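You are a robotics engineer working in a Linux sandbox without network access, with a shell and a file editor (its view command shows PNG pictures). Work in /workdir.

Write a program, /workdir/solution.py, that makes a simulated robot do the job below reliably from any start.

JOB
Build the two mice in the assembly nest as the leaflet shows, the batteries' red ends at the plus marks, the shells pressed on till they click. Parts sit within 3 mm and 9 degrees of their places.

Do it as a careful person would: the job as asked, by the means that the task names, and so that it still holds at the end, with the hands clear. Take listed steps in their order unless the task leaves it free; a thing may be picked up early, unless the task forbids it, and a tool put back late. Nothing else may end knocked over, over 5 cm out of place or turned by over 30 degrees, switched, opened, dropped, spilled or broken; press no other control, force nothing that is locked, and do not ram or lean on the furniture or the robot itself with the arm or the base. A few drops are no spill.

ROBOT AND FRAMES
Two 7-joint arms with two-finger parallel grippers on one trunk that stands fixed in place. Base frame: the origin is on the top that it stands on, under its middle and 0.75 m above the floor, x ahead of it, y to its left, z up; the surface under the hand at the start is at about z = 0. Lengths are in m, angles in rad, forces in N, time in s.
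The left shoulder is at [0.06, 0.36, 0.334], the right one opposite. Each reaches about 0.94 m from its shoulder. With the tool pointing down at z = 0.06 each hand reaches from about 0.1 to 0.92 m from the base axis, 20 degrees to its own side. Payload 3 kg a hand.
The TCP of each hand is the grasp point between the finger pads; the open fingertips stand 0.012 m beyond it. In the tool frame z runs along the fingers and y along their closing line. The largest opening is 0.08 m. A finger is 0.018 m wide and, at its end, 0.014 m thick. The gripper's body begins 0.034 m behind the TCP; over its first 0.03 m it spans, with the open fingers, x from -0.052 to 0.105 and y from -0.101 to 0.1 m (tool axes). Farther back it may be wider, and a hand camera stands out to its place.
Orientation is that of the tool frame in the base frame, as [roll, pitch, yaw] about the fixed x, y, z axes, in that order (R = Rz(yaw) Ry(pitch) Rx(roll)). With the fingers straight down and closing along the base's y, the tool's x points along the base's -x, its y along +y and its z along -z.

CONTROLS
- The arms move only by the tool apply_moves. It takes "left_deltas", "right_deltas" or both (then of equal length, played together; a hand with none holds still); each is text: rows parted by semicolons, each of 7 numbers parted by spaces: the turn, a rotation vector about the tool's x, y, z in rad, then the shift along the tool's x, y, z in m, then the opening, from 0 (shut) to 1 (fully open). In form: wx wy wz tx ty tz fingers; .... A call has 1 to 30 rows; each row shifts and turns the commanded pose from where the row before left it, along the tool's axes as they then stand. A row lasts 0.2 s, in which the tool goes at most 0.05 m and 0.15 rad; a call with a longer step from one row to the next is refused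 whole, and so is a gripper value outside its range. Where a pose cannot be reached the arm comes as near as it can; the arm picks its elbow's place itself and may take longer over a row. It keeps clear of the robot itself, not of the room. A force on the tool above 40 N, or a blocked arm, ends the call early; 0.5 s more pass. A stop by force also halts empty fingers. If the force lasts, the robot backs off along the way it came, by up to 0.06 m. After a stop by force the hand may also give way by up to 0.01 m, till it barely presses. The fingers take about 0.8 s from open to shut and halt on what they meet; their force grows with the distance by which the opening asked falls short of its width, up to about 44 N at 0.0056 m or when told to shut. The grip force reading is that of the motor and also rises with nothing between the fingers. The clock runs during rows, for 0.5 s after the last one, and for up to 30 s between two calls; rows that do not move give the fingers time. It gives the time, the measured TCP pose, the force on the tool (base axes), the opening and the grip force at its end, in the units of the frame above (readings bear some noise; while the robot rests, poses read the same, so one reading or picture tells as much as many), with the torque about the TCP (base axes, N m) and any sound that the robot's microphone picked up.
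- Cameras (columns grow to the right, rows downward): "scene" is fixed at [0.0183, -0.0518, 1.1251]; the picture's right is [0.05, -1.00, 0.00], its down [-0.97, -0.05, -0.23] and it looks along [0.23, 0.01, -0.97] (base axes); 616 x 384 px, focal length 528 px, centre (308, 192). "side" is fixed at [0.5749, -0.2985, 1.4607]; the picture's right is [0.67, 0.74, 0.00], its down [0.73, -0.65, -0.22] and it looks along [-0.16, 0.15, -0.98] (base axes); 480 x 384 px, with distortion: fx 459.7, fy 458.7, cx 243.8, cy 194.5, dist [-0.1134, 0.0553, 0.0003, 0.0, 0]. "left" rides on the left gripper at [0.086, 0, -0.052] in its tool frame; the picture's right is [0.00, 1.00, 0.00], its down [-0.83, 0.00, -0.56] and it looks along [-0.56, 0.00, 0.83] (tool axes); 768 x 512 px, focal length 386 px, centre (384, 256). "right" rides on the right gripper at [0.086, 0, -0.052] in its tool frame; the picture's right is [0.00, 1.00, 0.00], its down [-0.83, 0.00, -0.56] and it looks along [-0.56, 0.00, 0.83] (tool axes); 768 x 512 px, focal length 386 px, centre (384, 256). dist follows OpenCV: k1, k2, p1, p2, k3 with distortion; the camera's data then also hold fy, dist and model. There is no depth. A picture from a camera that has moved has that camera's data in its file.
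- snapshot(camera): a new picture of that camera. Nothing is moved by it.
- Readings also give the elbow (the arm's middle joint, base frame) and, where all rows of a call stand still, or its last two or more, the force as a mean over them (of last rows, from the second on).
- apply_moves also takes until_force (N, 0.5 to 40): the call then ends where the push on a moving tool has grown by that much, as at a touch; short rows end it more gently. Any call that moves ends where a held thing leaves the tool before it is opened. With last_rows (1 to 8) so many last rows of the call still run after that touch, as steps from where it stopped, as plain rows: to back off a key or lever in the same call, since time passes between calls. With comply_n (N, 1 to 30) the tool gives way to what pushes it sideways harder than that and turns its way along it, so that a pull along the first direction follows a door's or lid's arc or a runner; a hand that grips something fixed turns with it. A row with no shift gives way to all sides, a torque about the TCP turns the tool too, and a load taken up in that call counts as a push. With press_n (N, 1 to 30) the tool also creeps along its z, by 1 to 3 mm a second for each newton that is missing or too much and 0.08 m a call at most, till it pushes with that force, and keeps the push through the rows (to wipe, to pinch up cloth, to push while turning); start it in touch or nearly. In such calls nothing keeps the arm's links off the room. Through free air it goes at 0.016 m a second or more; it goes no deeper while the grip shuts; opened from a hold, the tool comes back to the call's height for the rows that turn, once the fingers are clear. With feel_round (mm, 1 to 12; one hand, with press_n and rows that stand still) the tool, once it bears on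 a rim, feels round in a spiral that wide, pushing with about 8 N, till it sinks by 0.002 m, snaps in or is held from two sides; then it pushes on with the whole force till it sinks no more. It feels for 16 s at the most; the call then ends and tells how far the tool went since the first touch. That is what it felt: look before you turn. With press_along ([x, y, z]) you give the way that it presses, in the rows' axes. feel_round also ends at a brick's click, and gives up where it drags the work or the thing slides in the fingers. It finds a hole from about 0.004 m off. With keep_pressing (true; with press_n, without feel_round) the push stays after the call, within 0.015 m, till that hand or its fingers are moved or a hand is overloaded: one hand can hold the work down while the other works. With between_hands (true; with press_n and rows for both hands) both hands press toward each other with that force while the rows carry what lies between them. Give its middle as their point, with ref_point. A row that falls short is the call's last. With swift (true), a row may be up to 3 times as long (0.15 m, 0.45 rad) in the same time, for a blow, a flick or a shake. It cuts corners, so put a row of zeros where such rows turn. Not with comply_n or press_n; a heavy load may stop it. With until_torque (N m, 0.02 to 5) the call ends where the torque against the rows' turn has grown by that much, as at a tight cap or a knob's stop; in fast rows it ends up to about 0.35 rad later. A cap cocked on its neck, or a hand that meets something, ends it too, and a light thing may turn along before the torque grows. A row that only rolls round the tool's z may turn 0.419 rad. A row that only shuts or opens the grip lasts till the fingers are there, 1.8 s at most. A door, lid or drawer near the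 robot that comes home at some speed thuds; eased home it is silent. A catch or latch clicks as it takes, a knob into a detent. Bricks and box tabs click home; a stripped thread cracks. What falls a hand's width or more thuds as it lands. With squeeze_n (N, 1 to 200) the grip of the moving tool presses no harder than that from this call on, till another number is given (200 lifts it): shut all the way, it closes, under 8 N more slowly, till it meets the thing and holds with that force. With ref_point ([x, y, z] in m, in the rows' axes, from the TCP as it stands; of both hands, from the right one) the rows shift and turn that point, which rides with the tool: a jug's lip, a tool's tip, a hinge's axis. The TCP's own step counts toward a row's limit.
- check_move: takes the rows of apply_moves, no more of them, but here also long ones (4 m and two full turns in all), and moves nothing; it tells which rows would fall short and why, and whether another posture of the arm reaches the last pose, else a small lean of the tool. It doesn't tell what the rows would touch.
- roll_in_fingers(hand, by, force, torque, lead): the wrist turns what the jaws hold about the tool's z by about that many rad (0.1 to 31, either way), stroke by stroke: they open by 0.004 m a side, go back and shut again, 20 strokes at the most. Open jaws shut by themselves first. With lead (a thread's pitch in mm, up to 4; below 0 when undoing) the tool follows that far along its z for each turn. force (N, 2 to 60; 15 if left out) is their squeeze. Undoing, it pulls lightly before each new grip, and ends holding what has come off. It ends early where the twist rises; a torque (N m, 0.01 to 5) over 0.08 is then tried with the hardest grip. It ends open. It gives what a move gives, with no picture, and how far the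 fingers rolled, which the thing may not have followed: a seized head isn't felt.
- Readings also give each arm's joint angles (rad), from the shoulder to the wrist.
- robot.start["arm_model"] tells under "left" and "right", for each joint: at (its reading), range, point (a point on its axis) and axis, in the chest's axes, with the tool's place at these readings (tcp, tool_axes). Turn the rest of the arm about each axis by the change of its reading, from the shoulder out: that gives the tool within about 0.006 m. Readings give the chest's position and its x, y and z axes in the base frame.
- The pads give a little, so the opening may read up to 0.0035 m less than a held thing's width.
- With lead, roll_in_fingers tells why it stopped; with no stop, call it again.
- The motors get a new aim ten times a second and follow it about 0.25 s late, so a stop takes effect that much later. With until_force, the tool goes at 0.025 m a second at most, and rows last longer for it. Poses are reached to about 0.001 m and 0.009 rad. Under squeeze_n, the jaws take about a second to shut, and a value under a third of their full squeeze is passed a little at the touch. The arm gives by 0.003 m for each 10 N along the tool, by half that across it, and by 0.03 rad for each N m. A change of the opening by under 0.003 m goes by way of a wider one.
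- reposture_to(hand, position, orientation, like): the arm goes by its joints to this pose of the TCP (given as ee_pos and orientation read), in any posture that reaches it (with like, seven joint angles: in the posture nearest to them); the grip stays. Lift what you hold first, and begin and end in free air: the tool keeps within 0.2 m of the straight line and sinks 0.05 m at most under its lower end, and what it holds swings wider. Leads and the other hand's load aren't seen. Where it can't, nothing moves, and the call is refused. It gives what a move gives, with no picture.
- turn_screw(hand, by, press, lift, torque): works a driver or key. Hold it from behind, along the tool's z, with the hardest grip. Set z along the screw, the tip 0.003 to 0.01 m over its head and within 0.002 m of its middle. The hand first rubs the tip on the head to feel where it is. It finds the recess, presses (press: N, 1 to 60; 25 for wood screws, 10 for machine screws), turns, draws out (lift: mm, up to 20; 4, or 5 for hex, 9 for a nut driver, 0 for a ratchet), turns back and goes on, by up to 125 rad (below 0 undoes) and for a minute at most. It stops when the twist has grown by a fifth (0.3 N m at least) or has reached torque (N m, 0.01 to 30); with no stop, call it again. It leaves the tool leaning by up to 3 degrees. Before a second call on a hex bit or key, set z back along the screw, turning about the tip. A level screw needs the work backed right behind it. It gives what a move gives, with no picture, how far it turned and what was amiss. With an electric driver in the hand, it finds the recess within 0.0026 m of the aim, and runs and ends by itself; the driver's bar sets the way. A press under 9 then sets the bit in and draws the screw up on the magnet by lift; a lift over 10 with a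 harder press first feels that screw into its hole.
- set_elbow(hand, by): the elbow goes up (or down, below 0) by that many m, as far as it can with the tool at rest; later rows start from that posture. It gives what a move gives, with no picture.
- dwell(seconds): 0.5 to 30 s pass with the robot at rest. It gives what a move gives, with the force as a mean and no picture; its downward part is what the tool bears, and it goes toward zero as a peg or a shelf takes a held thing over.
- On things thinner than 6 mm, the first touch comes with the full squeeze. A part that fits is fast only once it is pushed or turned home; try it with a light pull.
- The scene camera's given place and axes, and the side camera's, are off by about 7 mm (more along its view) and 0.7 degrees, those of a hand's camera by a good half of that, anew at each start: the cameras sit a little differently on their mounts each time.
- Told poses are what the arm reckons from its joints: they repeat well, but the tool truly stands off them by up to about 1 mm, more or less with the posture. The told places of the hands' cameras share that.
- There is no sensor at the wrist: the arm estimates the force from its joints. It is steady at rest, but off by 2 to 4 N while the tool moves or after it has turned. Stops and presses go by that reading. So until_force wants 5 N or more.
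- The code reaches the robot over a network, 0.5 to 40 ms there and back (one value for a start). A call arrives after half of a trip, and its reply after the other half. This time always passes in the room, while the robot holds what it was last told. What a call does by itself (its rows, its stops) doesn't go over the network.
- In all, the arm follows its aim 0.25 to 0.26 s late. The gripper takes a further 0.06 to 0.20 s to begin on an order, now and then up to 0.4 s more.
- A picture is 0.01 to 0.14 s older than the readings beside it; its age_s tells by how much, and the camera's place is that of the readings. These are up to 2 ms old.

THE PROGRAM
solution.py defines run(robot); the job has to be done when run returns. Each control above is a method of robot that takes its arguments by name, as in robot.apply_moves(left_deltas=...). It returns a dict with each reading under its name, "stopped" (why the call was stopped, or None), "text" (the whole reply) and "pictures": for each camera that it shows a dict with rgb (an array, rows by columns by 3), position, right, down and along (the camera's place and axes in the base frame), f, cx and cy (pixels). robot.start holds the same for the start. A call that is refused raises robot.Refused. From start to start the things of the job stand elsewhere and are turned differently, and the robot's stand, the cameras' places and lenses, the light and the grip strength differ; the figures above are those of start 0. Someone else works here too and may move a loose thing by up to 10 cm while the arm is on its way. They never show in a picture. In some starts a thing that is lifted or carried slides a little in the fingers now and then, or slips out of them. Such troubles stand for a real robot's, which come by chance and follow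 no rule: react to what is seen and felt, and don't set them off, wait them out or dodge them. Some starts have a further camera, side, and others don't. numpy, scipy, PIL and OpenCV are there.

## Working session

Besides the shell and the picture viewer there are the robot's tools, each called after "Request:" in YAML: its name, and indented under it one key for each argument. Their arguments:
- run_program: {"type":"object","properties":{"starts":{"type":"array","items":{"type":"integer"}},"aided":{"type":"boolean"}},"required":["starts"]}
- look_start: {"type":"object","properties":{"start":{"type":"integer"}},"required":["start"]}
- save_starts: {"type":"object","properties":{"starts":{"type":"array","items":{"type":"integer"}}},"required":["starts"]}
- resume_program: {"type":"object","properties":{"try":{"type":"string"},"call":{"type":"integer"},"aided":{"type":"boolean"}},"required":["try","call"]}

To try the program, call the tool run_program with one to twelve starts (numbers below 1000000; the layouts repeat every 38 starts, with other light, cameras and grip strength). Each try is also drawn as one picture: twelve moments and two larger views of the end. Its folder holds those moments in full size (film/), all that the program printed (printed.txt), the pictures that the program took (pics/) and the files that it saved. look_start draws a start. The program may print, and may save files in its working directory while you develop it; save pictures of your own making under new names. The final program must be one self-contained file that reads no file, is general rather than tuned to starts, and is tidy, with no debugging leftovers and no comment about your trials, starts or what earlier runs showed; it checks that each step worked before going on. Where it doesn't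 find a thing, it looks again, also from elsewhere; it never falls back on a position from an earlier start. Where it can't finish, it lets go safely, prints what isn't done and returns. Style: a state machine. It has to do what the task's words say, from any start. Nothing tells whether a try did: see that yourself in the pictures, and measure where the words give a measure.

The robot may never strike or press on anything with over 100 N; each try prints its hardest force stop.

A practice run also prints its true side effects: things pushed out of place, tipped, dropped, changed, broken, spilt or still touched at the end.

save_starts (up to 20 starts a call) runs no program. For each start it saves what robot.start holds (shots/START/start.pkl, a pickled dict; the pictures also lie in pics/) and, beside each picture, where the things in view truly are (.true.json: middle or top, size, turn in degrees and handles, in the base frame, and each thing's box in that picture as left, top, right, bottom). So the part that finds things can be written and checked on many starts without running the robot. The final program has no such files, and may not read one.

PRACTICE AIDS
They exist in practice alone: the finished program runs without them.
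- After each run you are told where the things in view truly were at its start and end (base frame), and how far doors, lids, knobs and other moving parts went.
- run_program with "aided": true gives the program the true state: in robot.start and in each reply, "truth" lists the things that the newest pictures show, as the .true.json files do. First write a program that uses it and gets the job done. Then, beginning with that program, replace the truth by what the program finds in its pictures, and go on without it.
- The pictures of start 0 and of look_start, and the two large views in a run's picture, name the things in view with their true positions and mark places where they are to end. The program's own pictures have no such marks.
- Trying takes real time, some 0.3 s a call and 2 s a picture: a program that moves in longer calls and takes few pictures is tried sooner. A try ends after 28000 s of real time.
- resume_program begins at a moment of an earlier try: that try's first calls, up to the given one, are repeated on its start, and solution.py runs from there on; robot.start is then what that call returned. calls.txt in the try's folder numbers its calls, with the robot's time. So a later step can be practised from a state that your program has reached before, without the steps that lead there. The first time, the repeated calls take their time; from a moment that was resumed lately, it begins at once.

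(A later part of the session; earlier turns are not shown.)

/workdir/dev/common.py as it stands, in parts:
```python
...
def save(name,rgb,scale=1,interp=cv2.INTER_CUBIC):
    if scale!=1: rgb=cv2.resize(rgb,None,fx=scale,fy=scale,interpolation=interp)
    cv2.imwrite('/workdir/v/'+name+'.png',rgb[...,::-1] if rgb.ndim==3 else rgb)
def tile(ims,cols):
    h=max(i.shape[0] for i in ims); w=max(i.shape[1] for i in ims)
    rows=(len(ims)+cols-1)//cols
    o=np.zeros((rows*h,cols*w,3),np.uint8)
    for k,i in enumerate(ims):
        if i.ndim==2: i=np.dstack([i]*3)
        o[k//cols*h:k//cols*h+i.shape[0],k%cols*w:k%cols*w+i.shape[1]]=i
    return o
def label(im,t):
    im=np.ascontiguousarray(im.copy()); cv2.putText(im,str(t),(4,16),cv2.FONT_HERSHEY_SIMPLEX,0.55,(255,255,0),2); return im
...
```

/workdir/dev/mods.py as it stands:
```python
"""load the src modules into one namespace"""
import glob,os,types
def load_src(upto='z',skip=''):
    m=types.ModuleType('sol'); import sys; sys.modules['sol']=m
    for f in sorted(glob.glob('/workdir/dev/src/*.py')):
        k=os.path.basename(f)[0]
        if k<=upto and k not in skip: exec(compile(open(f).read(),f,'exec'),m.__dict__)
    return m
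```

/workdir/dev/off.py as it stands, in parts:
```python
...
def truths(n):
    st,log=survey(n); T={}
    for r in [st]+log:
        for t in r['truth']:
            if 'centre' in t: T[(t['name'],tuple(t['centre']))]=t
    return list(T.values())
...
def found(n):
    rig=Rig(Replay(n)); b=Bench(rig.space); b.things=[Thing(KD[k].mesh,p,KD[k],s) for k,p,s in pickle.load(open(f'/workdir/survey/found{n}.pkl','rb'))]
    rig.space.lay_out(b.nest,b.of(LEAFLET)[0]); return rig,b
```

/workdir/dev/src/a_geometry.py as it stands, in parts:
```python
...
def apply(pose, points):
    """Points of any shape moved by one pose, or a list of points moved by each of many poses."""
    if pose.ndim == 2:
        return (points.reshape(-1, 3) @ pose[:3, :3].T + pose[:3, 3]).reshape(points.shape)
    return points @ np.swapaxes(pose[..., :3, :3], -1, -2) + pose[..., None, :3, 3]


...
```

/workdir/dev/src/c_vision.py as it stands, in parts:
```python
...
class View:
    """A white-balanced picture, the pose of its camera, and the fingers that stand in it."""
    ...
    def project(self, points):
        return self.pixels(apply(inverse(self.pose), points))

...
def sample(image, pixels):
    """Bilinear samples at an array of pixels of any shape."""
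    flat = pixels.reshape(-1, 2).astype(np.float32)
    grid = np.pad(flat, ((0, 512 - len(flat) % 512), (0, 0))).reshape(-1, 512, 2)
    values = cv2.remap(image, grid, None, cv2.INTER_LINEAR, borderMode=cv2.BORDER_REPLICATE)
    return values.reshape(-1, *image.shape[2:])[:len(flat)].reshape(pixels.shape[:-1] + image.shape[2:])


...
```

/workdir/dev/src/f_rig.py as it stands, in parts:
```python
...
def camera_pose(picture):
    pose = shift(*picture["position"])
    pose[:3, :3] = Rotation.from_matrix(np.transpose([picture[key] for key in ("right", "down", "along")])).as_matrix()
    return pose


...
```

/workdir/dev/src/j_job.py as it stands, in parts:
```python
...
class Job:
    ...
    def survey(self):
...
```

```bash
cd /workdir; cat dev/src/j_*.py
```

```text
# ---------------------------------------------------------------- the job

SURVEY_VIEWS = {"left": ((0.36, 0.55, 0), (0.38, 0.3, 0), (0.33, 0.08, 0)),     # the camera's x, y and sideways tilt
                "right": ((0.33, -0.13, 0), (0.38, -0.34, 0), (0.38, -0.39, -28))}
NUDGES = np.array([(0, 0, 0), (0, 0, 0), (1.2, 0, 0), (-1.2, 0, 0)]) * MM     # where to aim, try by try, along the tool's axes
PATIENCE = 14       # setbacks in a row before giving up


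class State(Enum):
    SURVEY = auto()     # find the nest, the leaflet and the parts from high up
    CHOOSE = auto()     # decide which part comes next
    SEARCH = auto()     # look elsewhere for a part that is missing
    EXAMINE = auto()    # look closely at the part and its neighbours
    PLAN = auto()       # choose arm and grip, or something to move out of the way first
    GRASP = auto()
    INSPECT = auto()    # measure how the part lies in the fingers, and decide where it goes
    ALIGN = auto()      # carry it there and line it up
    LOWER = auto()      # lower it by feel, and press a shell till it clicks
    RELEASE = auto()
    CHECK = auto()      # see that it sits in its place
    RECOVER = auto()    # get clear after a setback
    FINISH = auto()
    DONE = auto()


class Job:
    def __init__(self, robot):
        self.rig = Rig(robot)
        self.space = self.rig.space
        self.bench = Bench(self.space)
        self.planner = Planner(self.space, self.bench)
        self.steps = [dict(step) for step in STEPS]     # what is still to be built
        self.arm = self.rig.arms[0]                     # the arm at work
        self.part, self.colours = None, []              # the part in hand, and the mice that may take it (none: set it aside)
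        self.pick = self.put = None
        self.last_seen, self.search_views = {}, []
        self.surveys = self.setbacks = self.tries = 0
        self.clicked = False

    def run(self):
        state = State.SURVEY
        while state is not State.DONE:
            try:
                state = getattr(self, state.name.lower())()
            except (Setback, self.rig.robot.Refused) as trouble:
                print(f"Setback in {state.name}: {trouble}")
                self.setbacks += 1
                state = State.RECOVER if self.setbacks < PATIENCE else State.FINISH

    # ------------------------------------------------------------ looking round

    def survey(self):
        if self.surveys == 4:
            return State.FINISH
        aside = np.array([(0, 0), (-0.05, 0.06), (0.02, 0.11), (-0.03, 0.03)][self.surveys])
        self.surveys += 1
        for arm in self.rig.arms:
            self.rig.move(arm, shift(z=max(0.38 - arm.pose[2, 3], 0)) @ arm.aim, pace=0.04, rest=0)
            self.rig.jaws(arm, OPEN)
        views = []
        for arm in self.rig.arms:
            for *spot, tilt in SURVEY_VIEWS[arm.name]:
                cameras = [shift(*spot + aside, 0.43) @ turn("x", tilt) @ turn("z", yaw) @ turn("x", 180) for yaw in (0, 180)]
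                views.append(self.view_from([arm], cameras, 0, park=bool(views)))
        self.bench.scan(views, list(self.bench.things))
        if not (self.bench.of(NEST) and self.bench.of(LEAFLET)):
            print("The nest or the leaflet isn't found; looking again.")
            return State.SURVEY
        self.space.lay_out(self.bench.nest, *self.bench.of(LEAFLET))
        view = self.look_at(self.bench.nest.centre, 0.24)
        self.refit(self.bench.nest, view, (4, 4, 0.7, 0.2, 0.2, 0.5), (12, 4, 2))
        self.refresh(view, self.bench.nest.centre, 0.15)
        return State.CHOOSE

    def view_from(self, arms, cameras, costs, park=True):
        """A view from the handiest of these camera poses."""
        ways = [(cost + 0.3 * (arm is not self.arm), joints, pose, arm) for arm in arms
                for cost, joints, pose in self.rig.ways_to(arm, np.array(cameras) @ inverse(arm.mount), costs)[:1]]
        if not ways:
            raise Setback("no arm can look there")
        _, joints, pose, arm = min(ways, key=lambda way: way[0] + self.planner.spoilt[way[3]])
        self.use(arm, park)
        self.planner.spoilt[arm] += 1
        self.rig.swing(arm, joints, pose)
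        self.planner.spoilt[arm] -= 1
        return self.rig.look(arm)

    def look_at(self, point, distance):
        options = list(itertools.product((1, 1.25, 1.6), range(0, 360, 30), (0, -17, -34, -46, 17)))
        cameras = [shift(*point[:2]) @ turn("z", yaw) @ turn("x", tilt) @ shift(z=distance * further) @ turn("x", 180)
                   for further, yaw, tilt in options]
        return self.view_from(self.rig.arms, cameras, [4 * (further - 1) + abs(tilt) / 40 for further, _, tilt in options])

    def use(self, arm, park=True):
        if park:
            self.rig.park(self.space.other(arm))
        self.arm = arm

    def refit(self, thing, view, slack, reaches, also=()):
        others = scene_of(self.bench.around(thing.centre, thing.mesh.radius, thing) + list(also))
        thing.pose, thing.score = fit(thing.mesh, thing.pose, [view], others, slack, reaches)

    def refresh(self, view, point, reach, stale=()):
        """Find afresh the loose things that a view shows round a point, and any that are missing."""
        hidden = view.covered(view.fingers)
        stale = list(stale)
        for thing in self.bench.parts + self.bench.of(HOLDER):
            column, row = np.clip(view.project(thing.points), 0, np.array(hidden.shape[::-1]) - 1).astype(int).T
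            if hidden[row, column].mean() < 0.1 and np.linalg.norm(thing.centre - point) < reach:
                stale.append(thing)
        self.last_seen.update({thing.kind: thing.centre for thing in stale})
        return self.bench.scan([view], set(stale), (point[:2] - reach, point[:2] + reach))

    def search(self):
        if not self.search_views:
            return State.FINISH
        point, distance = self.search_views.pop(0)
        self.refresh(self.look_at(point, distance), point, 0.85 * distance)
        return State.CHOOSE

    def begin_search(self, kind):
        """First look where a part was last seen, then over the whole bench, then again from nearer."""
        middle = self.bench.nest.centre * (1, 1, 0)
        start = self.last_seen.get(kind, middle)
        self.search_views = [(start, 0.2), (start, 0.3)]
        for distance, rows, columns in ((0.32, (0.18, 0.47), 4), (0.22, (0.12, 0.3, 0.5), 6)):
            points = [np.array([x, middle[1] + y, 0]) for x in rows for y in np.linspace(-0.42, 0.42, columns)]
            self.search_views += [(point, distance) for point in sorted(points, key=lambda point: np.linalg.norm(point - start))]

    # ------------------------------------------------------------ deciding

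    def choose(self):
        if not self.steps:
            return State.FINISH
        step = self.steps[0]
        self.rig.jaws(self.arm, OPEN)
        in_nest = [part for part in self.bench.parts if part.kind not in (WHEEL, *step.values()) and lies_over(part, self.bench.nest)]
        choices = [(part, []) for part in in_nest] or [(part, [colour for colour in step if step[colour] is part.kind])
                                                       for part in self.bench.of(*step.values())]
        if not choices:
            if self.search_views == []:
                self.begin_search(next(iter(step.values())))
                self.setbacks += PATIENCE // 3
            return State.SEARCH if self.setbacks < PATIENCE else State.FINISH
        picks = [self.planner.fetch(*choice) for choice in choices]
        costs = [pick.cost + 0.5 * (pick.arm is not self.arm) if pick else np.inf for pick in picks]
        best = int(np.argmin(costs))
        self.part, self.colours = choices[best]
        self.arm = picks[best].arm if picks[best] else self.arm
        return State.EXAMINE

    def examine(self):
        kind, point = self.part.kind, self.part.centre
        view = self.look_at(point, 0.19)
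        for mouse in nearby(self.bench.mice.values(), point, 0):
            self.refit(mouse, view, (2, 2, 0.7, 0.3, 0.3, 1.5), (8, 4, 2))
        found = [thing for thing in self.refresh(view, point, 0.14, [self.part]) if thing.kind is kind]
        if not found:
            print(f"The {kind.name} isn't where it was.")
            self.planner.spoilt[kind, "missed"] += 1
            return State.CHOOSE
        self.part = min(found, key=lambda thing: np.linalg.norm(thing.centre - point))
        return State.CHOOSE if self.accept(self.colours) else State.PLAN

    def plan(self):
        obstacle = self.planner.burden(self.part)
        self.pick = None if obstacle else self.planner.fetch(self.part, self.colours)
        if self.pick:
            return State.GRASP
        obstacle = obstacle or self.planner.blocker(self.part, self.colours)
        if not obstacle:
            raise Setback(f"there is no way to grip the {self.part.kind.name}")
        self.part, self.colours = obstacle, []
        self.setbacks += 0.5
        return State.EXAMINE

    # ------------------------------------------------------------ picking up

    def grasp(self):
        part, pick, arm, rig = self.part, self.pick, self.pick.arm, self.rig
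        self.use(arm)
        self.planner.spoilt[arm, pick.grip] += 2
        self.planner.spoilt[arm] += 0.5
        rig.jaws(arm, OPEN)
        rig.swing(arm, pick.joints, pick.raised)
        rig.move(arm, shift(z=min(0.045, pick.rise)) @ pick.pose, until_force=10)
        before, aslant = part.pose, 3 if lean(part.pose) > 3 * DEG else 0.4
        self.refit(part, rig.look(arm), (2, 2, 1 + aslant / 3, aslant, aslant, 3), (12, 4, 2))
        part.pose = upright(part.kind, part.pose, UP)
        if part.score < 0.3 or gap(before, part.pose)[0] > 0.006:
            part.pose = before
            self.planner.spoilt[arm, pick.grip] -= 1.5
            raise Setback(f"the {part.kind.name} doesn't show where it lay")
        pose = part.pose @ pick.grip.tool
        pose[2, 3] += max(0.8 * MM - apply(pose, finger_points(round(pick.grip.span / MM)))[:, 2].min(), 0)
        arm.opening = min(pick.grip.span + pick.gap, OPEN)
        rig.move(arm, shift(z=0.028) @ pose, rest=4, until_force=10)
        rig.slide(arm, pose, pace=0.004, until_force=7)
        if arm.pose[2, 3] > pose[2, 3] + 0.002:
            raise Setback(f"the fingers met something {(arm.pose[2, 3] - pose[2, 3]) / MM:.0f} mm above the {part.kind.name}")
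        rig.jaws(arm, 0, part.kind.squeeze)
        if not pick.grip.width - 0.004 < arm.width < pick.grip.span + 0.002:
            width = arm.width
            rig.jaws(arm, pick.grip.span + pick.gap)
            raise Setback(f"the fingers shut to {width / MM:.1f} mm on the {part.kind.name}")
        square = arm.width < (pick.grip.width + pick.grip.span) / 2
        nominal = pick.grip.held if square else inverse(pick.grip.tool)
        arm.grip = pose_of(step_of(inverse(arm.pose) @ part.pose @ pick.grip.tool) * (1, 0, 1, 0, 1, 0)) @ nominal
        arm.load, self.tries = part, 0
        self.bench.things.remove(part)
        self.planner.spoilt[arm, pick.grip] -= 1.5
        self.planner.spoilt[arm] -= 0.5
        rig.move(arm, shift(z=pick.rise) @ pose)
        return State.INSPECT

    def measure_grip(self, view):
        """Fit the held part; gives how far it has shifted in the fingers."""
        arm, part = self.arm, self.part
        if arm.width < 0.002:
            raise Setback(f"the {part.kind.name} has left the fingers")
        home = part.pose = arm.pose @ arm.grip
        others, axes = scene_of(self.bench.around(part.centre, 0.15)), arm.pose[:3, :3]
        pose, score = fit(part.mesh, home, [view], others, (1, 0.4, 0.5, 1, 1.5, 1.2), (4, 2, 2), axes)
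        for slip, swing in ((0, 0), (0.004, 0), (0, 12), (0, -12)):
            seed = arm.pose @ about(0.6 * TIP * UP, turn("y", swing)) @ shift(z=slip) @ arm.grip
            wide = fit(part.mesh, seed, [view], others, (1, 0.5, 3, 2, 8, 3), (14, 4, 2), axes, home)
            pose, score = wide if wide[1] > score + 0.06 else (pose, score)
        part.pose, part.score = pose, score
        arm.grip = upright(part.kind, inverse(arm.pose) @ pose, -UP)
        return np.linalg.norm(part.points - apply(home, part.mesh.points), axis=1).max() if not part.kind.round \
            else np.linalg.norm(part.centre - apply(home, part.mesh.centre))

    def inspect(self):
        self.measure_grip(self.rig.look(self.arm))
        doubtful = self.part.score < 0.3 or self.tries >= len(NUDGES)
        self.put = self.planner.destination(self.arm, self.pick.grip, [] if doubtful else self.colours)
        if not self.put:
            raise Setback(f"there is no way to put the {self.part.kind.name} down")
        return State.ALIGN

    # ------------------------------------------------------------ putting down

    def goal(self):
        """The tool's pose that brings the held part to its place."""
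        return (self.put.host.pose @ self.put.place if self.put.host else self.put.place) @ inverse(self.arm.grip)

    def align(self):
        arm, put, rig = self.arm, self.put, self.rig
        self.planner.spoilt[arm, put.colour] += 1
        rig.swing(arm, put.joints, put.raised)
        self.planner.spoilt[arm, put.colour] -= 1
        rig.move(arm, shift(z=self.part.kind.hover) @ self.goal(), until_force=10)
        view = rig.look(arm)
        if self.measure_grip(view) > 0.003:
            raise Setback(f"the {self.part.kind.name} has shifted in the fingers")
        if put.host:
            self.refit(put.host, view, (1.5, 1.5, 0.6, 0.3, 0.3, 1), (8, 4, 2), [self.part])
        return State.LOWER

    def lower(self):
        arm, put, kind, rig = self.arm, self.put, self.part.kind, self.rig
        goal, drop = self.goal(), kind.drop if put.colour else 0
        aim = goal @ shift(*NUDGES[self.tries % len(NUDGES)])
        self.tries += 1
        rig.sounds.clear()
        if rig.slide(arm, shift(z=kind.hover) @ aim, shift(z=0.01 + drop / 2) @ aim, pace=0.005, until_force=8):
            aim = shift(*0.7 * (arm.aim - arm.pose)[:2, 3]) @ aim
            rig.slide(arm, shift(z=0.01 + drop / 2) @ aim, shift(z=drop - 0.003) @ aim, pace=0.001, rest=0, until_force=6)
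        clicks = kind.clicks and put.colour

        def height():
            return arm.pose[2, 3] - goal[2, 3] - drop

        if height() > 0.0015 and not clicks:
            rig.slide(arm, shift(z=-height() - 0.004) @ arm.pose, pace=0.001, rest=0, until_force=9)
        for force in (20, 30) if clicks else ():
            if height() < 0.0045 and not self.heard_click():
                rig.slide(arm, shift(z=-0.018) @ arm.pose, pace=0.001, rest=0, until_force=force)
        if arm.width < 0.002:
            raise Setback(f"the {kind.name} has left the fingers")
        self.clicked = clicks and self.heard_click()
        if clicks and not self.clicked:
            raise Setback(f"the {kind.name} didn't click and stands {height() / MM:.1f} mm high")
        if height() > (0.002 if put.host else 0.004) and self.tries < 2 * len(NUDGES):
            raise Setback(f"the {kind.name} stopped {height() / MM:.1f} mm short")
        return State.RELEASE

    def heard_click(self):
        return any(word in str(self.rig.sounds) for word in ("snap", "click"))

    def let_go(self, gap):
        arm = self.arm
        self.part.pose = arm.pose @ arm.grip
        self.bench.things.append(self.part)
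        arm.load = None
        self.rig.jaws(arm, arm.width + gap)

    def release(self):
        arm, put, part = self.arm, self.put, self.part
        self.let_go(put.gap)
        part.pose = put.host.pose @ put.place if put.host else put.place
        self.rig.move(arm, shift(z=0.01) @ arm.aim, pace=0.004, rest=0)
        if put.colour:
            return State.CHECK
        self.planner.spoilt[part.kind] += 3
        self.setbacks += 0.5
        self.lift()
        return State.CHOOSE

    def check(self):
        arm, put, part = self.arm, self.put, self.part
        self.rig.move(arm, shift(z=0.025) @ arm.aim)
        self.rig.jaws(arm, OPEN)
        view = self.rig.look(arm)
        self.refit(put.host, view, (1.5, 1.5, 0.6, 0.3, 0.3, 1), (8, 4, 2))
        part.pose = put.host.pose @ put.place
        if not self.clicked:
            self.refit(part, view, (2, 2, 1.5, 2, 2, 3), (10, 4, 2))
        if not ((self.clicked or part.score > 0.3) and self.accept([put.colour])):
            self.bench.upset.add(part.kind)
            raise Setback(f"the {part.kind.name} doesn't seem to sit in its place")
        self.lift()
        return State.CHOOSE

    def accept(self, colours):
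        """Count the part as built in, if it sits in its place in one of these mice."""
        part, bench, middle = self.part, self.bench, shift(*self.part.mesh.centre)
        for colour, twin in itertools.product(colours, part.kind.twins):
            host = bench.mice.get(colour, bench.nest)
            distance, angle = gap(host.pose @ part.kind.seat @ twin @ middle, upright(part.kind, part.pose, UP) @ middle)
            if distance < 0.0025 and angle < 6 * DEG and (self.clicked or not part.kind.clicks):
                bench.things.remove(part)
                bench.used[part.kind] += 1
                if host is bench.nest:
                    bench.mice[colour] = part
                else:
                    host.mesh = host.mesh.joined(part.mesh, part.kind.seat)
                del self.steps[0][colour]
                self.steps = [step for step in self.steps if step]
                self.planner.spoilt.clear()
                self.setbacks, self.search_views, self.clicked = 0, [], False
                print(f"The {colour} mouse has its {part.kind.name}.")
                return True
        return False

    # ------------------------------------------------------------ setbacks and the end

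    def lift(self):
        """Rise straight up till the fingers and their load are above all that lies on the bench."""
        arm = self.arm
        lowest = min(arm.pose[2, 3] - TIP, apply(arm.pose @ arm.grip, arm.load.mesh.points)[:, 2].min() if arm.load else np.inf)
        if lowest < CARRY - 0.003:
            self.rig.move(arm, shift(z=CARRY - lowest + arm.pose[2, 3] - arm.aim[2, 3]) @ arm.aim)

    def recover(self):
        arm = self.arm
        if arm.load and arm.width < 0.002:
            self.bench.upset.add(arm.load.kind)
            self.last_seen[arm.load.kind] = arm.pose[:3, 3] * (1, 1, 0)
            self.search_views, arm.load = [], None
            arm.opening = arm.width
        self.lift()
        if arm.load:
            return State.INSPECT
        return State.CHOOSE if self.bench.of(NEST) and self.bench.of(LEAFLET) else State.SURVEY

    def finish(self):
        arm = self.arm
        try:
            if arm.load:
                self.lift()
                self.put = self.planner.standing(arm, arm.load, arm.grip, arm.width)
                if self.put:
                    self.rig.swing(arm, self.put.joints, self.put.raised)
        except (Setback, self.rig.robot.Refused) as trouble:
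            print(f"Setback while putting the {self.part.kind.name} away: {trouble}")
        try:
            if arm.load:
                self.rig.slide(arm, shift(z=TIP - arm.pose[2, 3]) @ arm.pose, pace=0.004, until_force=6)
                self.let_go(0.008)
            self.lift()
            self.rig.park(arm)
            self.rig.park(self.space.other(arm))
        except (Setback, self.rig.robot.Refused) as trouble:
            print(f"Setback while withdrawing: {trouble}")
        undone = [f"the {colour} mouse's {kind.name}" for step in self.steps for colour, kind in step.items()]
        print("Not built in: " + ", ".join(undone) if undone else "Both mice are built.")
        return State.DONE


def run(robot):
    Job(robot).run()
```

```bash
cd /workdir/dev; for f in build.py trace_run.py ed.py tr.py calls.py rv.py off.py t_find.py t_plan.py both.sh x_probe.py; do echo "=== $f"; cat $f; done
```

```text
=== build.py
"""python build.py [dev] : writes /workdir/solution.py (plain), or the logging wrapper round dev/built.py"""
import glob,sys
HEAD='''"""Builds two mice in the assembly nest, as the leaflet shows.

Both hand cameras find the parts by fitting drawn models to their pictures. A state machine (Job) then takes the
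leaflet's steps in order: it looks at a part, grips it, measures it in the fingers, lines it up, lowers it by feel
and checks that it sits. Parts that lie in the way or awkwardly are first set down on a free spot.
"""
'''
src=HEAD+'\n\n\n'.join(open(f).read().strip('\n') for f in sorted(glob.glob('/workdir/dev/src/*.py')))+'\n'
open('/workdir/dev/built.py','w').write(src)
open('/workdir/solution.py','w').write("import sys; sys.path.insert(0,'/workdir/dev')\nfrom trace_run import run\n" if sys.argv[1:] else src)
=== trace_run.py
"""logging wrapper: trace.txt, rec.pkl (calls+replies), fits.pkl (what was fitted in which picture)"""
import built as S, dbg, pickle, time, os, sys, numpy as np, traceback, builtins, cv2
dbg.bind(S); d6=dbg.d6
np.set_printoptions(suppress=True,linewidth=200,precision=1)
class Rec:
    def __init__(s,robot,log): s.r=robot; s.start=robot.start; s.Refused=robot.Refused; s.calls=[]; s.log=log; s.pics=0; s.truth=None; s.wait=0
    def __getattr__(s,k):
        f=getattr(s.r,k)
        def g(**kw):
            t=time.time()
            try: r=f(**kw)
            except s.Refused as e: s.calls.append((k,kw,str(e))); s.log('   REFUSED',k,kw.get('hand'),np.round(kw.get('position',0),3)*1e3,e); raise
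            s.wait+=time.time()-t; q=dict(r); q['real']=time.time()-t
            if k=='snapshot':
                s.pics+=1; s.truth=r.get('truth'); q['pictures']={c:{**p,'rgb':cv2.imencode('.png',p['rgb'])[1]} for c,p in r['pictures'].items()}
            s.calls.append((k,kw,q))
            if r.get('stopped') and 'force on the tool changed' not in r['stopped'] or r.get('heard'): s.log('   call',len(s.calls),k,r.get('stopped'),r.get('heard'))
            return r
        return g
def run(robot,out='.',quiet=True):
    f=open(out+'/trace.txt','w'); T0=time.time(); fits=[]; cur=['']; setbacks=[]
    def log(*a): builtins.print(*a,file=f,flush=True)
    def pr(*a):
        log('>>',*a)
        if not str(a[0]).startswith('The white mouse has') and not str(a[0]).startswith('The blue mouse has'): setbacks.append('[%d] %s'%(len(rec.calls),str(a[0])[:110]))
    S.print=pr; rec=Rec(robot,log); job=S.Job(rec); J=S.Job
    def tr(t):
        c=[u for u in rec.truth or [] if u['name']==dbg.TN.get(t.kind.name) and 'centre' in u]
        if not c: return ''
        u=min(c,key=lambda u:np.linalg.norm(u['centre']-t.centre)); return 'truth-est %s tilt %s/%.0f'%((u['centre']-t.centre)*1e3,u['tilt'],np.degrees(S.lean(t.pose)))
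    def keep(tag,t,view,others=()): fits.append((rec.pics,cur[0]+' '+tag,t.kind.name,t.mesh if t in job.bench.mice.values() else None,t.pose.copy(),view.pose,job.arm.pose,job.arm.width,[(o.kind.name,o.pose.copy()) for o in others]))
    def refit(thing,view,slack,reaches,also=()):
        p=thing.pose; J.refit(job,thing,view,slack,reaches,also); log('   refit',thing.kind.name,d6(p,thing.pose),'%.2f'%thing.score,'pic',rec.pics,tr(thing)); keep('refit',thing,view,also)
    def measure(view):
        g=job.arm.grip; r=J.measure_grip(job,view); s=S.step_of(job.arm.grip@S.inverse(g)); c=job.part.mesh.centre
        log('   grip',(S.apply(job.arm.grip,c)-S.apply(g,c))*1e3,np.degrees(s[3:]),'moved %.1f score %.2f w %.1f'%(r*1e3,job.part.score,job.arm.width*1e3),'pic',rec.pics,tr(job.part)); keep('held',job.part,view); return r
    def refresh(view,point,reach,stale=()):
        r=J.refresh(job,view,point,reach,stale); log('   found','; '.join('%s %.2f'%(t.kind.name,t.score) for t in r),'pic',rec.pics)
        for t in r: keep('found',t,view)
        return r
    job.refit,job.measure_grip,job.refresh=refit,measure,refresh
    def wrap(name):
        def g():
            cur[0]=name; log(name.upper(),'call',len(rec.calls),'t %.0f'%(time.time()-T0),job.part.kind.name if job.part and name not in('choose','search') else '')
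            try: return getattr(J,name)(job)
            finally:
                if name=='plan' and job.pick: log('   pick',job.pick.arm.name,'grip %d cost %.1f total %.1f gap %.0f'%(job.part.kind.grips.index(job.pick.grip),job.pick.grip.cost,job.pick.cost,job.pick.gap*1e3),job.part.centre*1e3,job.colours,job.pick.joints,tr(job.part))
                if name=='inspect' and job.put: log('   put',job.put.colour,'cost %.1f'%job.put.cost,job.put.pose[:3,3]*1e3,job.put.joints)
                if name=='lower': log('   lowered',d6(job.goal(),job.arm.pose),'F',job.arm.force,job.rig.sounds)
                if name=='survey': log('   things','; '.join('%s %.2f'%(t.kind.name,t.score) for t in job.bench.things))
        return g
    for st in S.State:
        if st.name!='DONE': setattr(job,st.name.lower(),wrap(st.name.lower()))
    try: job.run()
    except Exception: log(traceback.format_exc()); setbacks.append(traceback.format_exc()[-500:])
    finally:
        if out=='.': pickle.dump((robot.start,rec.calls),open('rec.pkl','wb'))
        pickle.dump(fits,open(out+'/fits.pkl','wb'))
        builtins.print('\n'.join(setbacks[:5]+setbacks[5:][-2:]),'| real %.0fs wait %.0fs'%(time.time()-T0,rec.wait))
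=== ed.py
def sub(f,a,b):
    import glob
    f,=glob.glob('/workdir/dev/src/'+f+'*'); s=open(f).read(); assert s.count(a)==1,(f,a,s.count(a)); open(f,'w').write(s.replace(a,b))
=== tr.py
"""tr.py run[,start] [from [to]] : compact trace; without a range: only the setbacks and successes"""
import sys,re,glob
a=sys.argv[1].split(',')
for d in sorted(glob.glob('/workdir/runs/%03d_start%s'%(int(a[0]),a[1] if a[1:] else '*'))):
    L=open(d+'/trace.txt').read().split('\n'); call=0; out=[]; lo=int(sys.argv[2]) if sys.argv[2:] else None; hi=int(sys.argv[3]) if sys.argv[3:] else 1e9
    for l in L:
        m=re.match(r'([A-Z]+) call (\d+) t \d+ ?(.*)',l)
        if m: call=int(m[2])
        l=re.sub(r' +',' ',l).replace('[ ','[').replace(' ]',']').replace('truth-est','T').replace('circuit board','board').replace('battery cover','cover').replace('button shell','shell').replace('-0. ','0 ').replace('. ',' ').replace('.]',']')
        if lo is None:
            if l.startswith('>>'): out.append(' +%s'%l.split('has its')[-1].strip(' .') if 'has its' in l else '\n[%d]%s'%(call,l[2:].replace(' Setback in','')[:100]))
        elif lo<=call<=hi:
            if m:
                if m[1] not in('CHOOSE','RECOVER','RELEASE'): out.append('\n%s %s'%(m[1][:3],m[2]))
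            else: out.append(' |'+l[:200])
    print('==',d.split('/')[-1],''.join(out))
=== calls.py
"""calls.py run,start from to : the calls and their replies in brief"""
from rv import *
R=Run(sys.argv[1])
for k in range(int(sys.argv[2]),int(sys.argv[3])+1):
    name,kw,r=R.calls[k-1]
    if name=='snapshot': print(k,'snapshot'); continue
    if isinstance(r,str): print(k,name,'REFUSED'); continue
    a=kw.get('hand') or ('left' if 'left_deltas' in kw else 'right'); rows=kw.get(a+'_deltas','').split(';')
    o={x:v for x,v in kw.items() if x in('until_force','press_n','squeeze_n')}
    print(k,name[:5],a[0],len(rows),o or '','t%.1f'%r['time_s'],(np.array(r[a+'_ee_pos'])*1e3).round(1),'F',np.array(r[a+'_force']).round(1),'w%.1f'%(r[a+'_width']*1e3),(r['stopped'] or '')[:int(os.environ.get('W',70))],r.get('heard') or '',np.array(r[a+'_joint angles']).round(2) if os.environ.get('Q') else '')
=== rv.py
"""offline access to a recorded run: R=Run(dir|'19' |'19,0'); R.view(pic), R.fits, R.truth(pic); CLI: rv.py run pic[:kind] ... -> v/rv.png"""
from off import *
import glob
def rundir(r):
    if os.path.isdir(str(r)): return r
    a=str(r).split(','); return sorted(glob.glob('/workdir/runs/%03d_start%s'%(int(a[0]),a[1] if a[1:] else '*')))[0]
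class Run:
    def __init__(s,r):
        s.dir=rundir(r); s.start,s.calls=pickle.load(open(s.dir+'/rec.pkl','rb')); s.fits=pickle.load(open(s.dir+'/fits.pkl','rb'))
        s.snaps=[(k,c[1]['camera'],c[2]) for k,c in enumerate(s.calls) if c[0]=='snapshot']; s.tint={}
        for k,cam,r in s.snaps:
            if cam not in s.tint: s.tint[cam]=unit(np.median(s.raw(r,cam)[200:].reshape(-1,3),axis=0))*3**.5
    def raw(s,r,cam): return cv2.imdecode(r['pictures'][cam]['rgb'],1).astype(np.float32)
    def truth(s,pic): return s.snaps[pic-1][2].get('truth')
    def view(s,pic):
        k,cam,r=s.snaps[pic-1]; p=r['pictures'][cam]; rgb=s.raw(r,cam); rgb/=(s.tint[cam]*np.median(rgb[200::4,::4])).astype(np.float32)
        f=next((f for f in s.fits if f[0]==pic),None)
        if f is None: return View(rgb,(p['f'],p['cx'],p['cy']),camera_pose(p),[])
        v=View(rgb,(p['f'],p['cx'],p['cy']),f[5],[(fingers_mesh(round(f[7]/MM,1)),f[6])]); v.tool=f[6]; return v
    def at(s,pic): return [(f[1],f[2],f[3] or KD[f[2]].mesh,f[4],[(KD[n].mesh,p) for n,p in f[8]]) for f in s.fits if f[0]==pic]
if __name__=='__main__':
    R=Run(sys.argv[1]); ims=[]
    for a in sys.argv[2:]:
        pic,*key=a.split(':'); pic=int(pic); v=R.view(pic)
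        if key==['raw']: ims.append(label(cv2.resize((255*np.clip(v.rgb[::-1,::-1]/2.3,0,1)**.7).astype(np.uint8),(630,420),interpolation=cv2.INTER_AREA),a)); continue
        for tag,name,m,p,o in R.at(pic):
            if not key or key[0] in name: ims.append(label(draw(v,[(m,p,o)]),'%d %s %s'%(pic,tag,name)))
    save('rv',tile(ims,min(len(ims),3 if len(ims)!=4 else 2)))
=== off.py
"""offline access to surveys"""
import mods,pickle,os,cv2,time,sys,numpy as np
S=mods.load_src(os.environ.get('UPTO','z')); globals().update({k:v for k,v in S.__dict__.items() if not k.startswith('__')})
from common import tile,label,load,survey,save
from dbg import d6,draw,TN,bind
bind(S)
np.set_printoptions(suppress=True,linewidth=200,precision=2)
class Replay:
    Refused=KeyError
    def __init__(s,n): s.start,s.log=survey(n); s.k=0
    def snapshot(s,camera): s.k+=1; return s.log[s.k-1]
NOM=np.eye(4); NOM[:3,:3]=Rotation.from_matrix(np.array([[0,-.828,-.5607],[1,0,0],[0,-.5607,.828]])).as_matrix(); NOM[:3,3]=[.086,0,-.052]
def truths(n):
    st,log=survey(n); T={}
    for r in [st]+log:
        for t in r['truth']:
            if 'centre' in t: T[(t['name'],tuple(t['centre']))]=t
    return list(T.values())
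def prep(n):
    rb=Replay(n); rig=Rig(rb); V=[]
    for a in rig.arms: a.mount=NOM
    for r in rb.log:
        (k,p),=r['pictures'].items(); a=rig.arms[k=='right']; a.pose=camera_pose(p)@inverse(NOM); a.width=.08
        was=a.sighted; V.append(rig.look(a))
        if not a.sighted: print('CAL failed',n,k)
    return rig,V
KD={k.name:k for tier in SEARCH_ORDER for k in tier}
def found(n):
    rig=Rig(Replay(n)); b=Bench(rig.space); b.things=[Thing(KD[k].mesh,p,KD[k],s) for k,p,s in pickle.load(open(f'/workdir/survey/found{n}.pkl','rb'))]
    rig.space.lay_out(b.nest,b.of(LEAFLET)[0]); return rig,b
=== t_find.py
from off import *
def report(n,known,t):
    TR=truths(n); out=[]
    for th in known:
        c=th.centre; cand=[u for u in TR if u['name']==TN.get(th.kind.name)]; e=''
        if cand:
            u=min(cand,key=lambda u:np.hypot(*(c[:2]-u['centre'][:2]))); d=np.hypot(*(c[:2]-u['centre'][:2]))/MM; dy=(np.degrees(np.arctan2(-th.pose[0,1],th.pose[1,1]))-90-u['yaw']+180)%360-180
            if th.kind in(HOLDER,RECEIVER,WHEEL): dy=(dy+90)%180-90
            if d>7 or abs(dy)>15: e=' !%.0fmm %.0fdeg(%.2f,%.2f)t%d'%(d,dy,c[0],c[1],u['tilt'])
        if e or th.score<th.kind.least+.25: out.append('%s %.2f%s'%(''.join(w[:3] for w in th.kind.name.split()),th.score,e))
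    for u in TR:
        if u['name'] in TN.values() and u['centre'][1]<.61 and not any(TN.get(t.kind.name)==u['name'] and np.hypot(*(t.centre[:2]-u['centre'][:2]))<.03 for t in known): out.append('MISS %s %s'%(u['name'],u['centre']))
    if out or len(known)!=18: print(n,len(known),'%.0fs'%t,'; '.join(out),flush=True)
if __name__=='__main__':
  for n in map(int,sys.argv[1:]):
    t0=time.time(); rig,views=prep(n); b=Bench(rig.space); known=b.scan(views); report(n,known,time.time()-t0)
    pickle.dump([(t.kind.name,t.pose,t.score) for t in known],open(f'/workdir/survey/found{n}.pkl','wb'))
=== t_plan.py
"""dry run of the planner on found layouts"""
from off import *
def gi(p,kind): return kind.grips.index(p.grip)
def dry(n):
    rig,b=found(n); P=Planner(rig.space,b); out=[]; t0=time.time()
    for a in rig.arms: a.joints=a.rest
    def move(part,colours,depth=0):
        for _ in range(5):
            o=P.burden(part)
            if o: out.append('burden'); move(o,(),depth+1); continue
            pick=P.fetch(part,colours)
            if not pick:
                o=P.blocker(part,colours) if depth<2 else None
                if not o: raise Setback('STUCK %s at %s'%(part.kind.name,part.centre.round(3)))
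                out.append('blocker'); move(o,(),depth+1); continue
            a=pick.arm; a.load=part; a.grip=pick.grip.held; d=P.destination(a,pick.grip,colours); a.load=None
            nm=''.join(w[:3] for w in part.kind.name.split())
            if not d.colour or pick.grip.cost>0 or pick.cost>5: out.append('%s%s:%s g%.1f c%.1f'%('' if d.colour else '~',nm,a.name[0],pick.grip.cost,pick.cost))
            part.pose=d.place if d.host is None else d.host.pose@d.place
            if d.colour:
                b.things.remove(part); b.used[part.kind]+=1; P.spoilt.clear()
                if d.colour in b.mice: m=b.mice[d.colour]; m.mesh=m.mesh.joined(part.mesh,d.place)
                else: b.mice[d.colour]=part
                return d.colour
            P.spoilt[part.kind]+=3
            if not colours: return
        raise Setback('LOOP '+part.kind.name)
    try:
        for p in [p for p in b.parts if lies_over(p,b.nest) and p.kind not in BASES.values()]: out.append('nest'); move(p,())
        for step in STEPS:
            pend=list(COLOURS)
            while pend:
                C=[(p,[c for c in pend if step[c] is p.kind]) for p in b.of(*[step[c] for c in pend])]
                C=[(f.cost if (f:=P.fetch(p,c)) else 99,p,c) for p,c in C]; _,p,c=min(C,key=lambda t:t[0])
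                pend.remove(move(p,c))
    except Setback as e: out.append(str(e))
    print(n,'%.0fs'%(time.time()-t0),' '.join(out),flush=True)
if __name__=='__main__':
    for n in map(int,sys.argv[1:]): dry(n)
=== both.sh
#!/bin/bash
# usage: both.sh script args... : runs halves in parallel
export OMP_NUM_THREADS=1 OPENBLAS_NUM_THREADS=1; s=$1; shift; A=("$@"); h=$(( (${#A[@]}+1)/2 ))
python $s "${A[@]:0:$h}" > /tmp/a.txt 2>&1 & python $s "${A[@]:$h}" > /tmp/b.txt 2>&1; wait; cat /tmp/a.txt /tmp/b.txt
=== x_probe.py
import built as S, numpy as np, pickle, time
from built import *
def run(robot):
    rig=Rig(robot); sp=rig.space; L,R=rig.arms; out=[]; rng=np.random.default_rng(0); f=open('log.txt','w')
    sp.tall=[Thing(leaflet_mesh(),shift(.6,-.06))]; sp.side_wall.pose[1,3]=-.7
    for a in rig.arms: rig.move(a,shift(z=max(.38-a.pose[2,3],0))@a.aim,pace=.04,rest=0)
    def probe(a,centre,n,r0,r1):
        o=sp.other(a); rig.park(o); done=0; t0=time.time()
        while done<n and time.time()-t0<330:
            ang=rng.uniform(-1.2,1.9)*(-1 if centre[1]>0 else 1); r=rng.uniform(r0,r1)
            P=shift(centre[0]+r*np.cos(ang),centre[1]+r*np.sin(ang),rng.choice([.1,.1,.14,.2]))@turn('z',rng.uniform(0,360))@turn('y',rng.choice([0,0,0,-20,20]))@DOWN
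            J,st=a.postures(P)
            if not np.isfinite(st.min()): continue
            q=J[st.argmin()]; room=sp.travel_room(a,q,o.joints)
            b=a.balls(q); far,root=a.ball_links>3,a.ball_links<=1
            g=min(ball_gap(b,a.radii,o.balls(o.joints),o.radii),ball_gap(b[far],a.radii[far],b[root],a.radii[root]),clearance(b[a.ball_links>1],a.radii[a.ball_links>1],sp.stands,.2))
            if room<.002 or g>.07: continue
            P2=shift(*(unit(P[:3,3]*(1,1,0)-np.r_[centre[:2],0])*.07+(0,0,.03)))@P; J2,st2=a.postures(P2); k=np.argmin(np.where(np.isfinite(st2),np.abs(J2-q).max(1),9)); q2=J2[k]
            if not np.abs(q2-q).max()<.6 or sp.travel_room(a,q2,o.joints)<.01 or sp.travel_room(a,np.linspace(q2,q,8),o.joints).min()<.001: continue
            try: rig.swing(a,q2,P2)
            except (Setback,robot.Refused) as e: print('pre',e,file=f,flush=True); out.append((a.name,q2,a.joints,o.joints,False,'pre')); continue
            s=step_of(inverse(a.aim)@P); cm=robot.check_move(**{a.name+'_deltas':' '.join('%.5f'%v for v in (*s[3:],*s[:3],1))})
            q0=a.joints
            try: rig.swing(a,q,P); ok=True
            except (Setback,robot.Refused) as e: ok=False; print(e,file=f)
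            out.append((a.name,q,q0,o.joints,ok,cm['text'])); done+=1
            print(a.name,P[:3,3].round(3),'gap %.0f'%(g*1e3),ok,cm['text'][:200],file=f,flush=True)
    probe(L,R.shoulder,24,.13,.24); rig.park(L)
    probe(R,R.shoulder,16,.14,.26)
    probe(R,np.array([0,-1e-6,0]),10,.1,.2)
    pickle.dump((robot.start,out),open('log.pkl','wb'))
```

```bash
cd /workdir/dev; cat > t_leaf.py <<'E'
from off import *
ims=[]
for n in range(38):
    st,log=survey(n); rig,b=found(n); L=b.of(LEAFLET)[0].pose
    u,v=np.meshgrid(np.linspace(.21,-.21,250),np.linspace(1,0,165))
    P=apply(L,np.stack([-.096+.134*v,u,.265*v],-1))
    p=st['pictures']['scene']; V=View(p['rgb'].astype(np.float32),(p['f'],p['cx'],p['cy']),camera_pose(p),[])
    im=sample(V.rgb,V.project(P)); ims.append(label(np.clip(im/np.percentile(im,90)*235,0,255).astype(np.uint8),str(n)))
save('leaf',tile(ims[:36],6))
E
OMP_NUM_THREADS=1 python t_leaf.py
```

```text
(no output)
```

View /workdir/dev/v/leaf.png

```text
The path /workdir/dev/v/leaf.png does not exist. Please provide a valid path.
```

View /workdir/v/leaf.png

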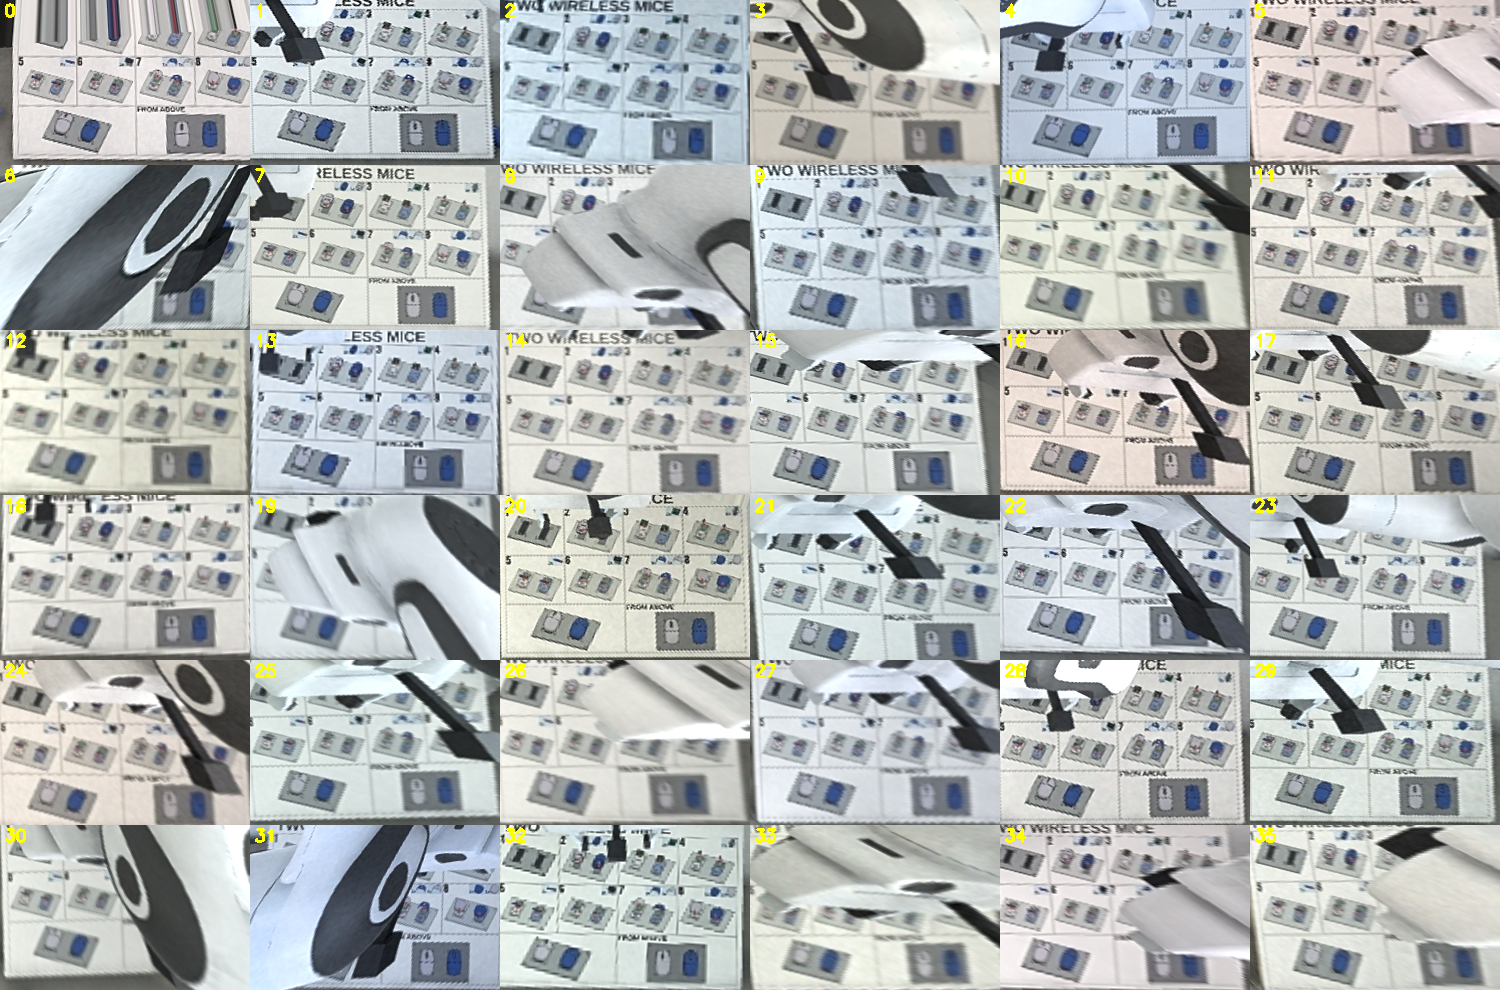

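```bash
cd /workdir/dev; cp -r src src_bak2; mkdir -p ../survey/old; cp ../survey/found*.pkl ../survey/old/; ./both.sh t_find.py $(seq 0 37) 2>&1 | cut -c1-220; cat t_stuck.py dbg.py
```

```text
7 18 13s cirboa 0.79; blubutshe 0.96 !8mm -28deg(0.55,-0.75)t0
9 18 11s rec 1.12
11 18 12s blubatcov 1.24 !7mm -93deg(0.54,-0.53)t0; whibatcov 0.91 !2mm 28deg(0.61,0.30)t0
12 18 12s cirboa 0.79 !6mm 21deg(0.15,0.21)t24
22 18 12s lea 1.21 !7mm -0deg(0.55,0.16)t0
24 18 11s whe 0.82
26 18 12s whibatcov 1.08 !4mm 94deg(0.34,0.47)t0
28 18 11s blubatcov 1.28 !819mm -1deg(0.47,0.27)t0; MISS blue battery cover [0.15, -0.48, 0.015]
36 18 11s whibatcov 1.24 !10mm -92deg(0.12,0.10)t0
from off import *
def topdown(rig,b,c,half=.13,size=330):
    v=View(None,(size/2/half*10,size/2,size/2),shift(c[0],c[1],10)@turn('z',-90)@turn('x',180),[])
    px=np.stack(np.meshgrid(np.arange(size),np.arange(size)),-1).reshape(-1,2).astype(float)
    T=[t for t in nearby(b.things+rig.space.stands,c,half*1.3)]
    col=np.vstack([v.cast(p,scene_of(T))[1] for p in np.array_split(px,12)])
    return (255*np.clip(col/2,0,1)**.7).astype(np.uint8).reshape(size,size,3)
if __name__=='__main__':
  ims=[]
  for arg in sys.argv[1:]:
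    n,x,y=arg.split(','); rig,b=found(int(n)); P=Planner(rig.space,b); p=min(b.parts,key=lambda t:np.hypot(*(t.centre[:2]-(float(x),float(y)))))
    others=[t for t in b.around(p.centre,.3,p) if not t.kind.grips or t.kind is WHEEL]; close=nearby(others+rig.space.stands,p.centre,.06); ok=[]; rooms={a.name:[] for a in rig.arms}
    for g in p.kind.grips:
        pose=p.pose@g.tool
        if lean(pose)>120*DEG and np.isfinite(finger_cost(pose,g.span,.006,close)):
            ok.append(g)
            for a in rig.arms:
                j,s=a.postures(np.array([pose,shift(z=.07)@pose])); f=np.isfinite(s).all(0)
                if f.any(): rooms[a.name].append(rig.space.body_room(a,j[:,f],others+[TABLE],rig.space.other(a).rest).min(0).max())
    print(n,p.kind.name,p.centre.round(3),'r',[float(round(np.hypot(*(p.centre-a.shoulder)[:2]),2)) for a in rig.arms],'fingers ok',len(ok),{k:(len(v),float(round(max(v)*1e3,1)) if v else None) for k,v in rooms.items()})
    ims.append(label(topdown(rig,b,p.centre),n))
  save('a',tile(ims,5))
import numpy as np,cv2
def bind(m):
    global S; S=m
TN={'leaflet':'leaflet','holder':'parts holder','circuit board':'circuit board','wheel':'scroll wheel','white base':'white mouse base','blue base':'blue mouse base','battery':'red-tipped battery','receiver':'small receiver'}
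TN.update({f'{c} {k}':f'{c} {k}' for c in('white','blue') for k in('button shell','battery cover')})
def d6(a,b):
    s=S.step_of(S.inverse(a)@b); return np.r_[s[:3]*1e3,np.degrees(s[3:])]
def draw(view,items,size=420,half=None,gamma=.7):
    es=[S.Edges(view,m,p,o+view.fingers,2) for m,p,o in items]; px=np.vstack([e.pixels for e in es]+[view.project(S.apply(items[0][1],items[0][0].points))])
    lo,hi=px.min(0),px.max(0); c=(lo+hi)/2; half=half or (hi-lo).max()/2+14; s=size/2/half
    M=np.array([[-s,0,(c[0]+half)*s],[0,-s,(c[1]+half)*s]])
    im=cv2.warpAffine(view.rgb,M,(size,size),flags=cv2.INTER_CUBIC); im=(255*np.clip(im/2.3,0,1)**gamma).astype(np.uint8)
    for e,(m,p,o) in zip(es,items):
        if len(e.points):
            w=S.nearest_edges(e.offsets,e.strength,np.zeros(len(e.points)),2.)[1]
            for q,k in zip(e.pixels@M[:,:2].T+M[:,2],w): cv2.circle(im,tuple((q*16).astype(int)),10,(0,255,0) if k>.3 else (255,0,0),-1,cv2.LINE_AA,4)
    return im
```

```bash
cd /workdir/dev; cat t_show.py | head -20; python - <<'E'
from off import *
for t in truths(28):
    if 'blue' in t['name'] or np.hypot(t['centre'][0]-.47,t['centre'][1]-.27)<.1: print(t['name'],t['centre'],t['yaw'])
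rig,b=found(28)
for t in b.things:
    if 'blue' in t.kind.name: print(t.kind.name,t.centre,t.score)
E
```

```text
from t_find import *
ims=[]
for arg in sys.argv[1:]:
    n,kind,i=arg.split(','); n=int(n); rig,views=prep(n); F=[Thing(k,KD[k].mesh,p,s) for k,p,s in pickle.load(open(f'/workdir/survey/found{n}.pkl','rb'))]
    if i[0]=='t':
        u=[u for u in truths(n) if u['name']==TN[kind]][int(i[1])]; m=KD[kind].mesh; t=Thing(kind,m,shift(*u['centre'])@turn('z',u['yaw']+90)@shift(*-m.centre))
    else: t=[t for t in F if t.kind==kind][int(i)]
    s=Search(views,rig.space.fixed[2:]); vs=s._clearest(t.mesh,0,t.pose)
    for v in vs[:2]: ims.append(label(draw(v,[(t.mesh,t.pose,[])],size=380,half=None if kind!='leaflet' else 400),arg))
save('a',tile(ims,4))
blue mouse base [0.353, -0.711, 0.008] 43.0
blue button shell [0.545, -0.574, 0.015] -23.0
blue battery cover [0.15, -0.48, 0.015] 93.0
guide bridge [0.465, 0.34, 0.006] -87.0
blue button shell [ 0.54 -0.58  0.02] 1.3619230044258415
blue battery cover [0.47 0.27 0.02] 1.2845261721633012
blue base [ 0.35 -0.71  0.01] 1.234614791760399
```

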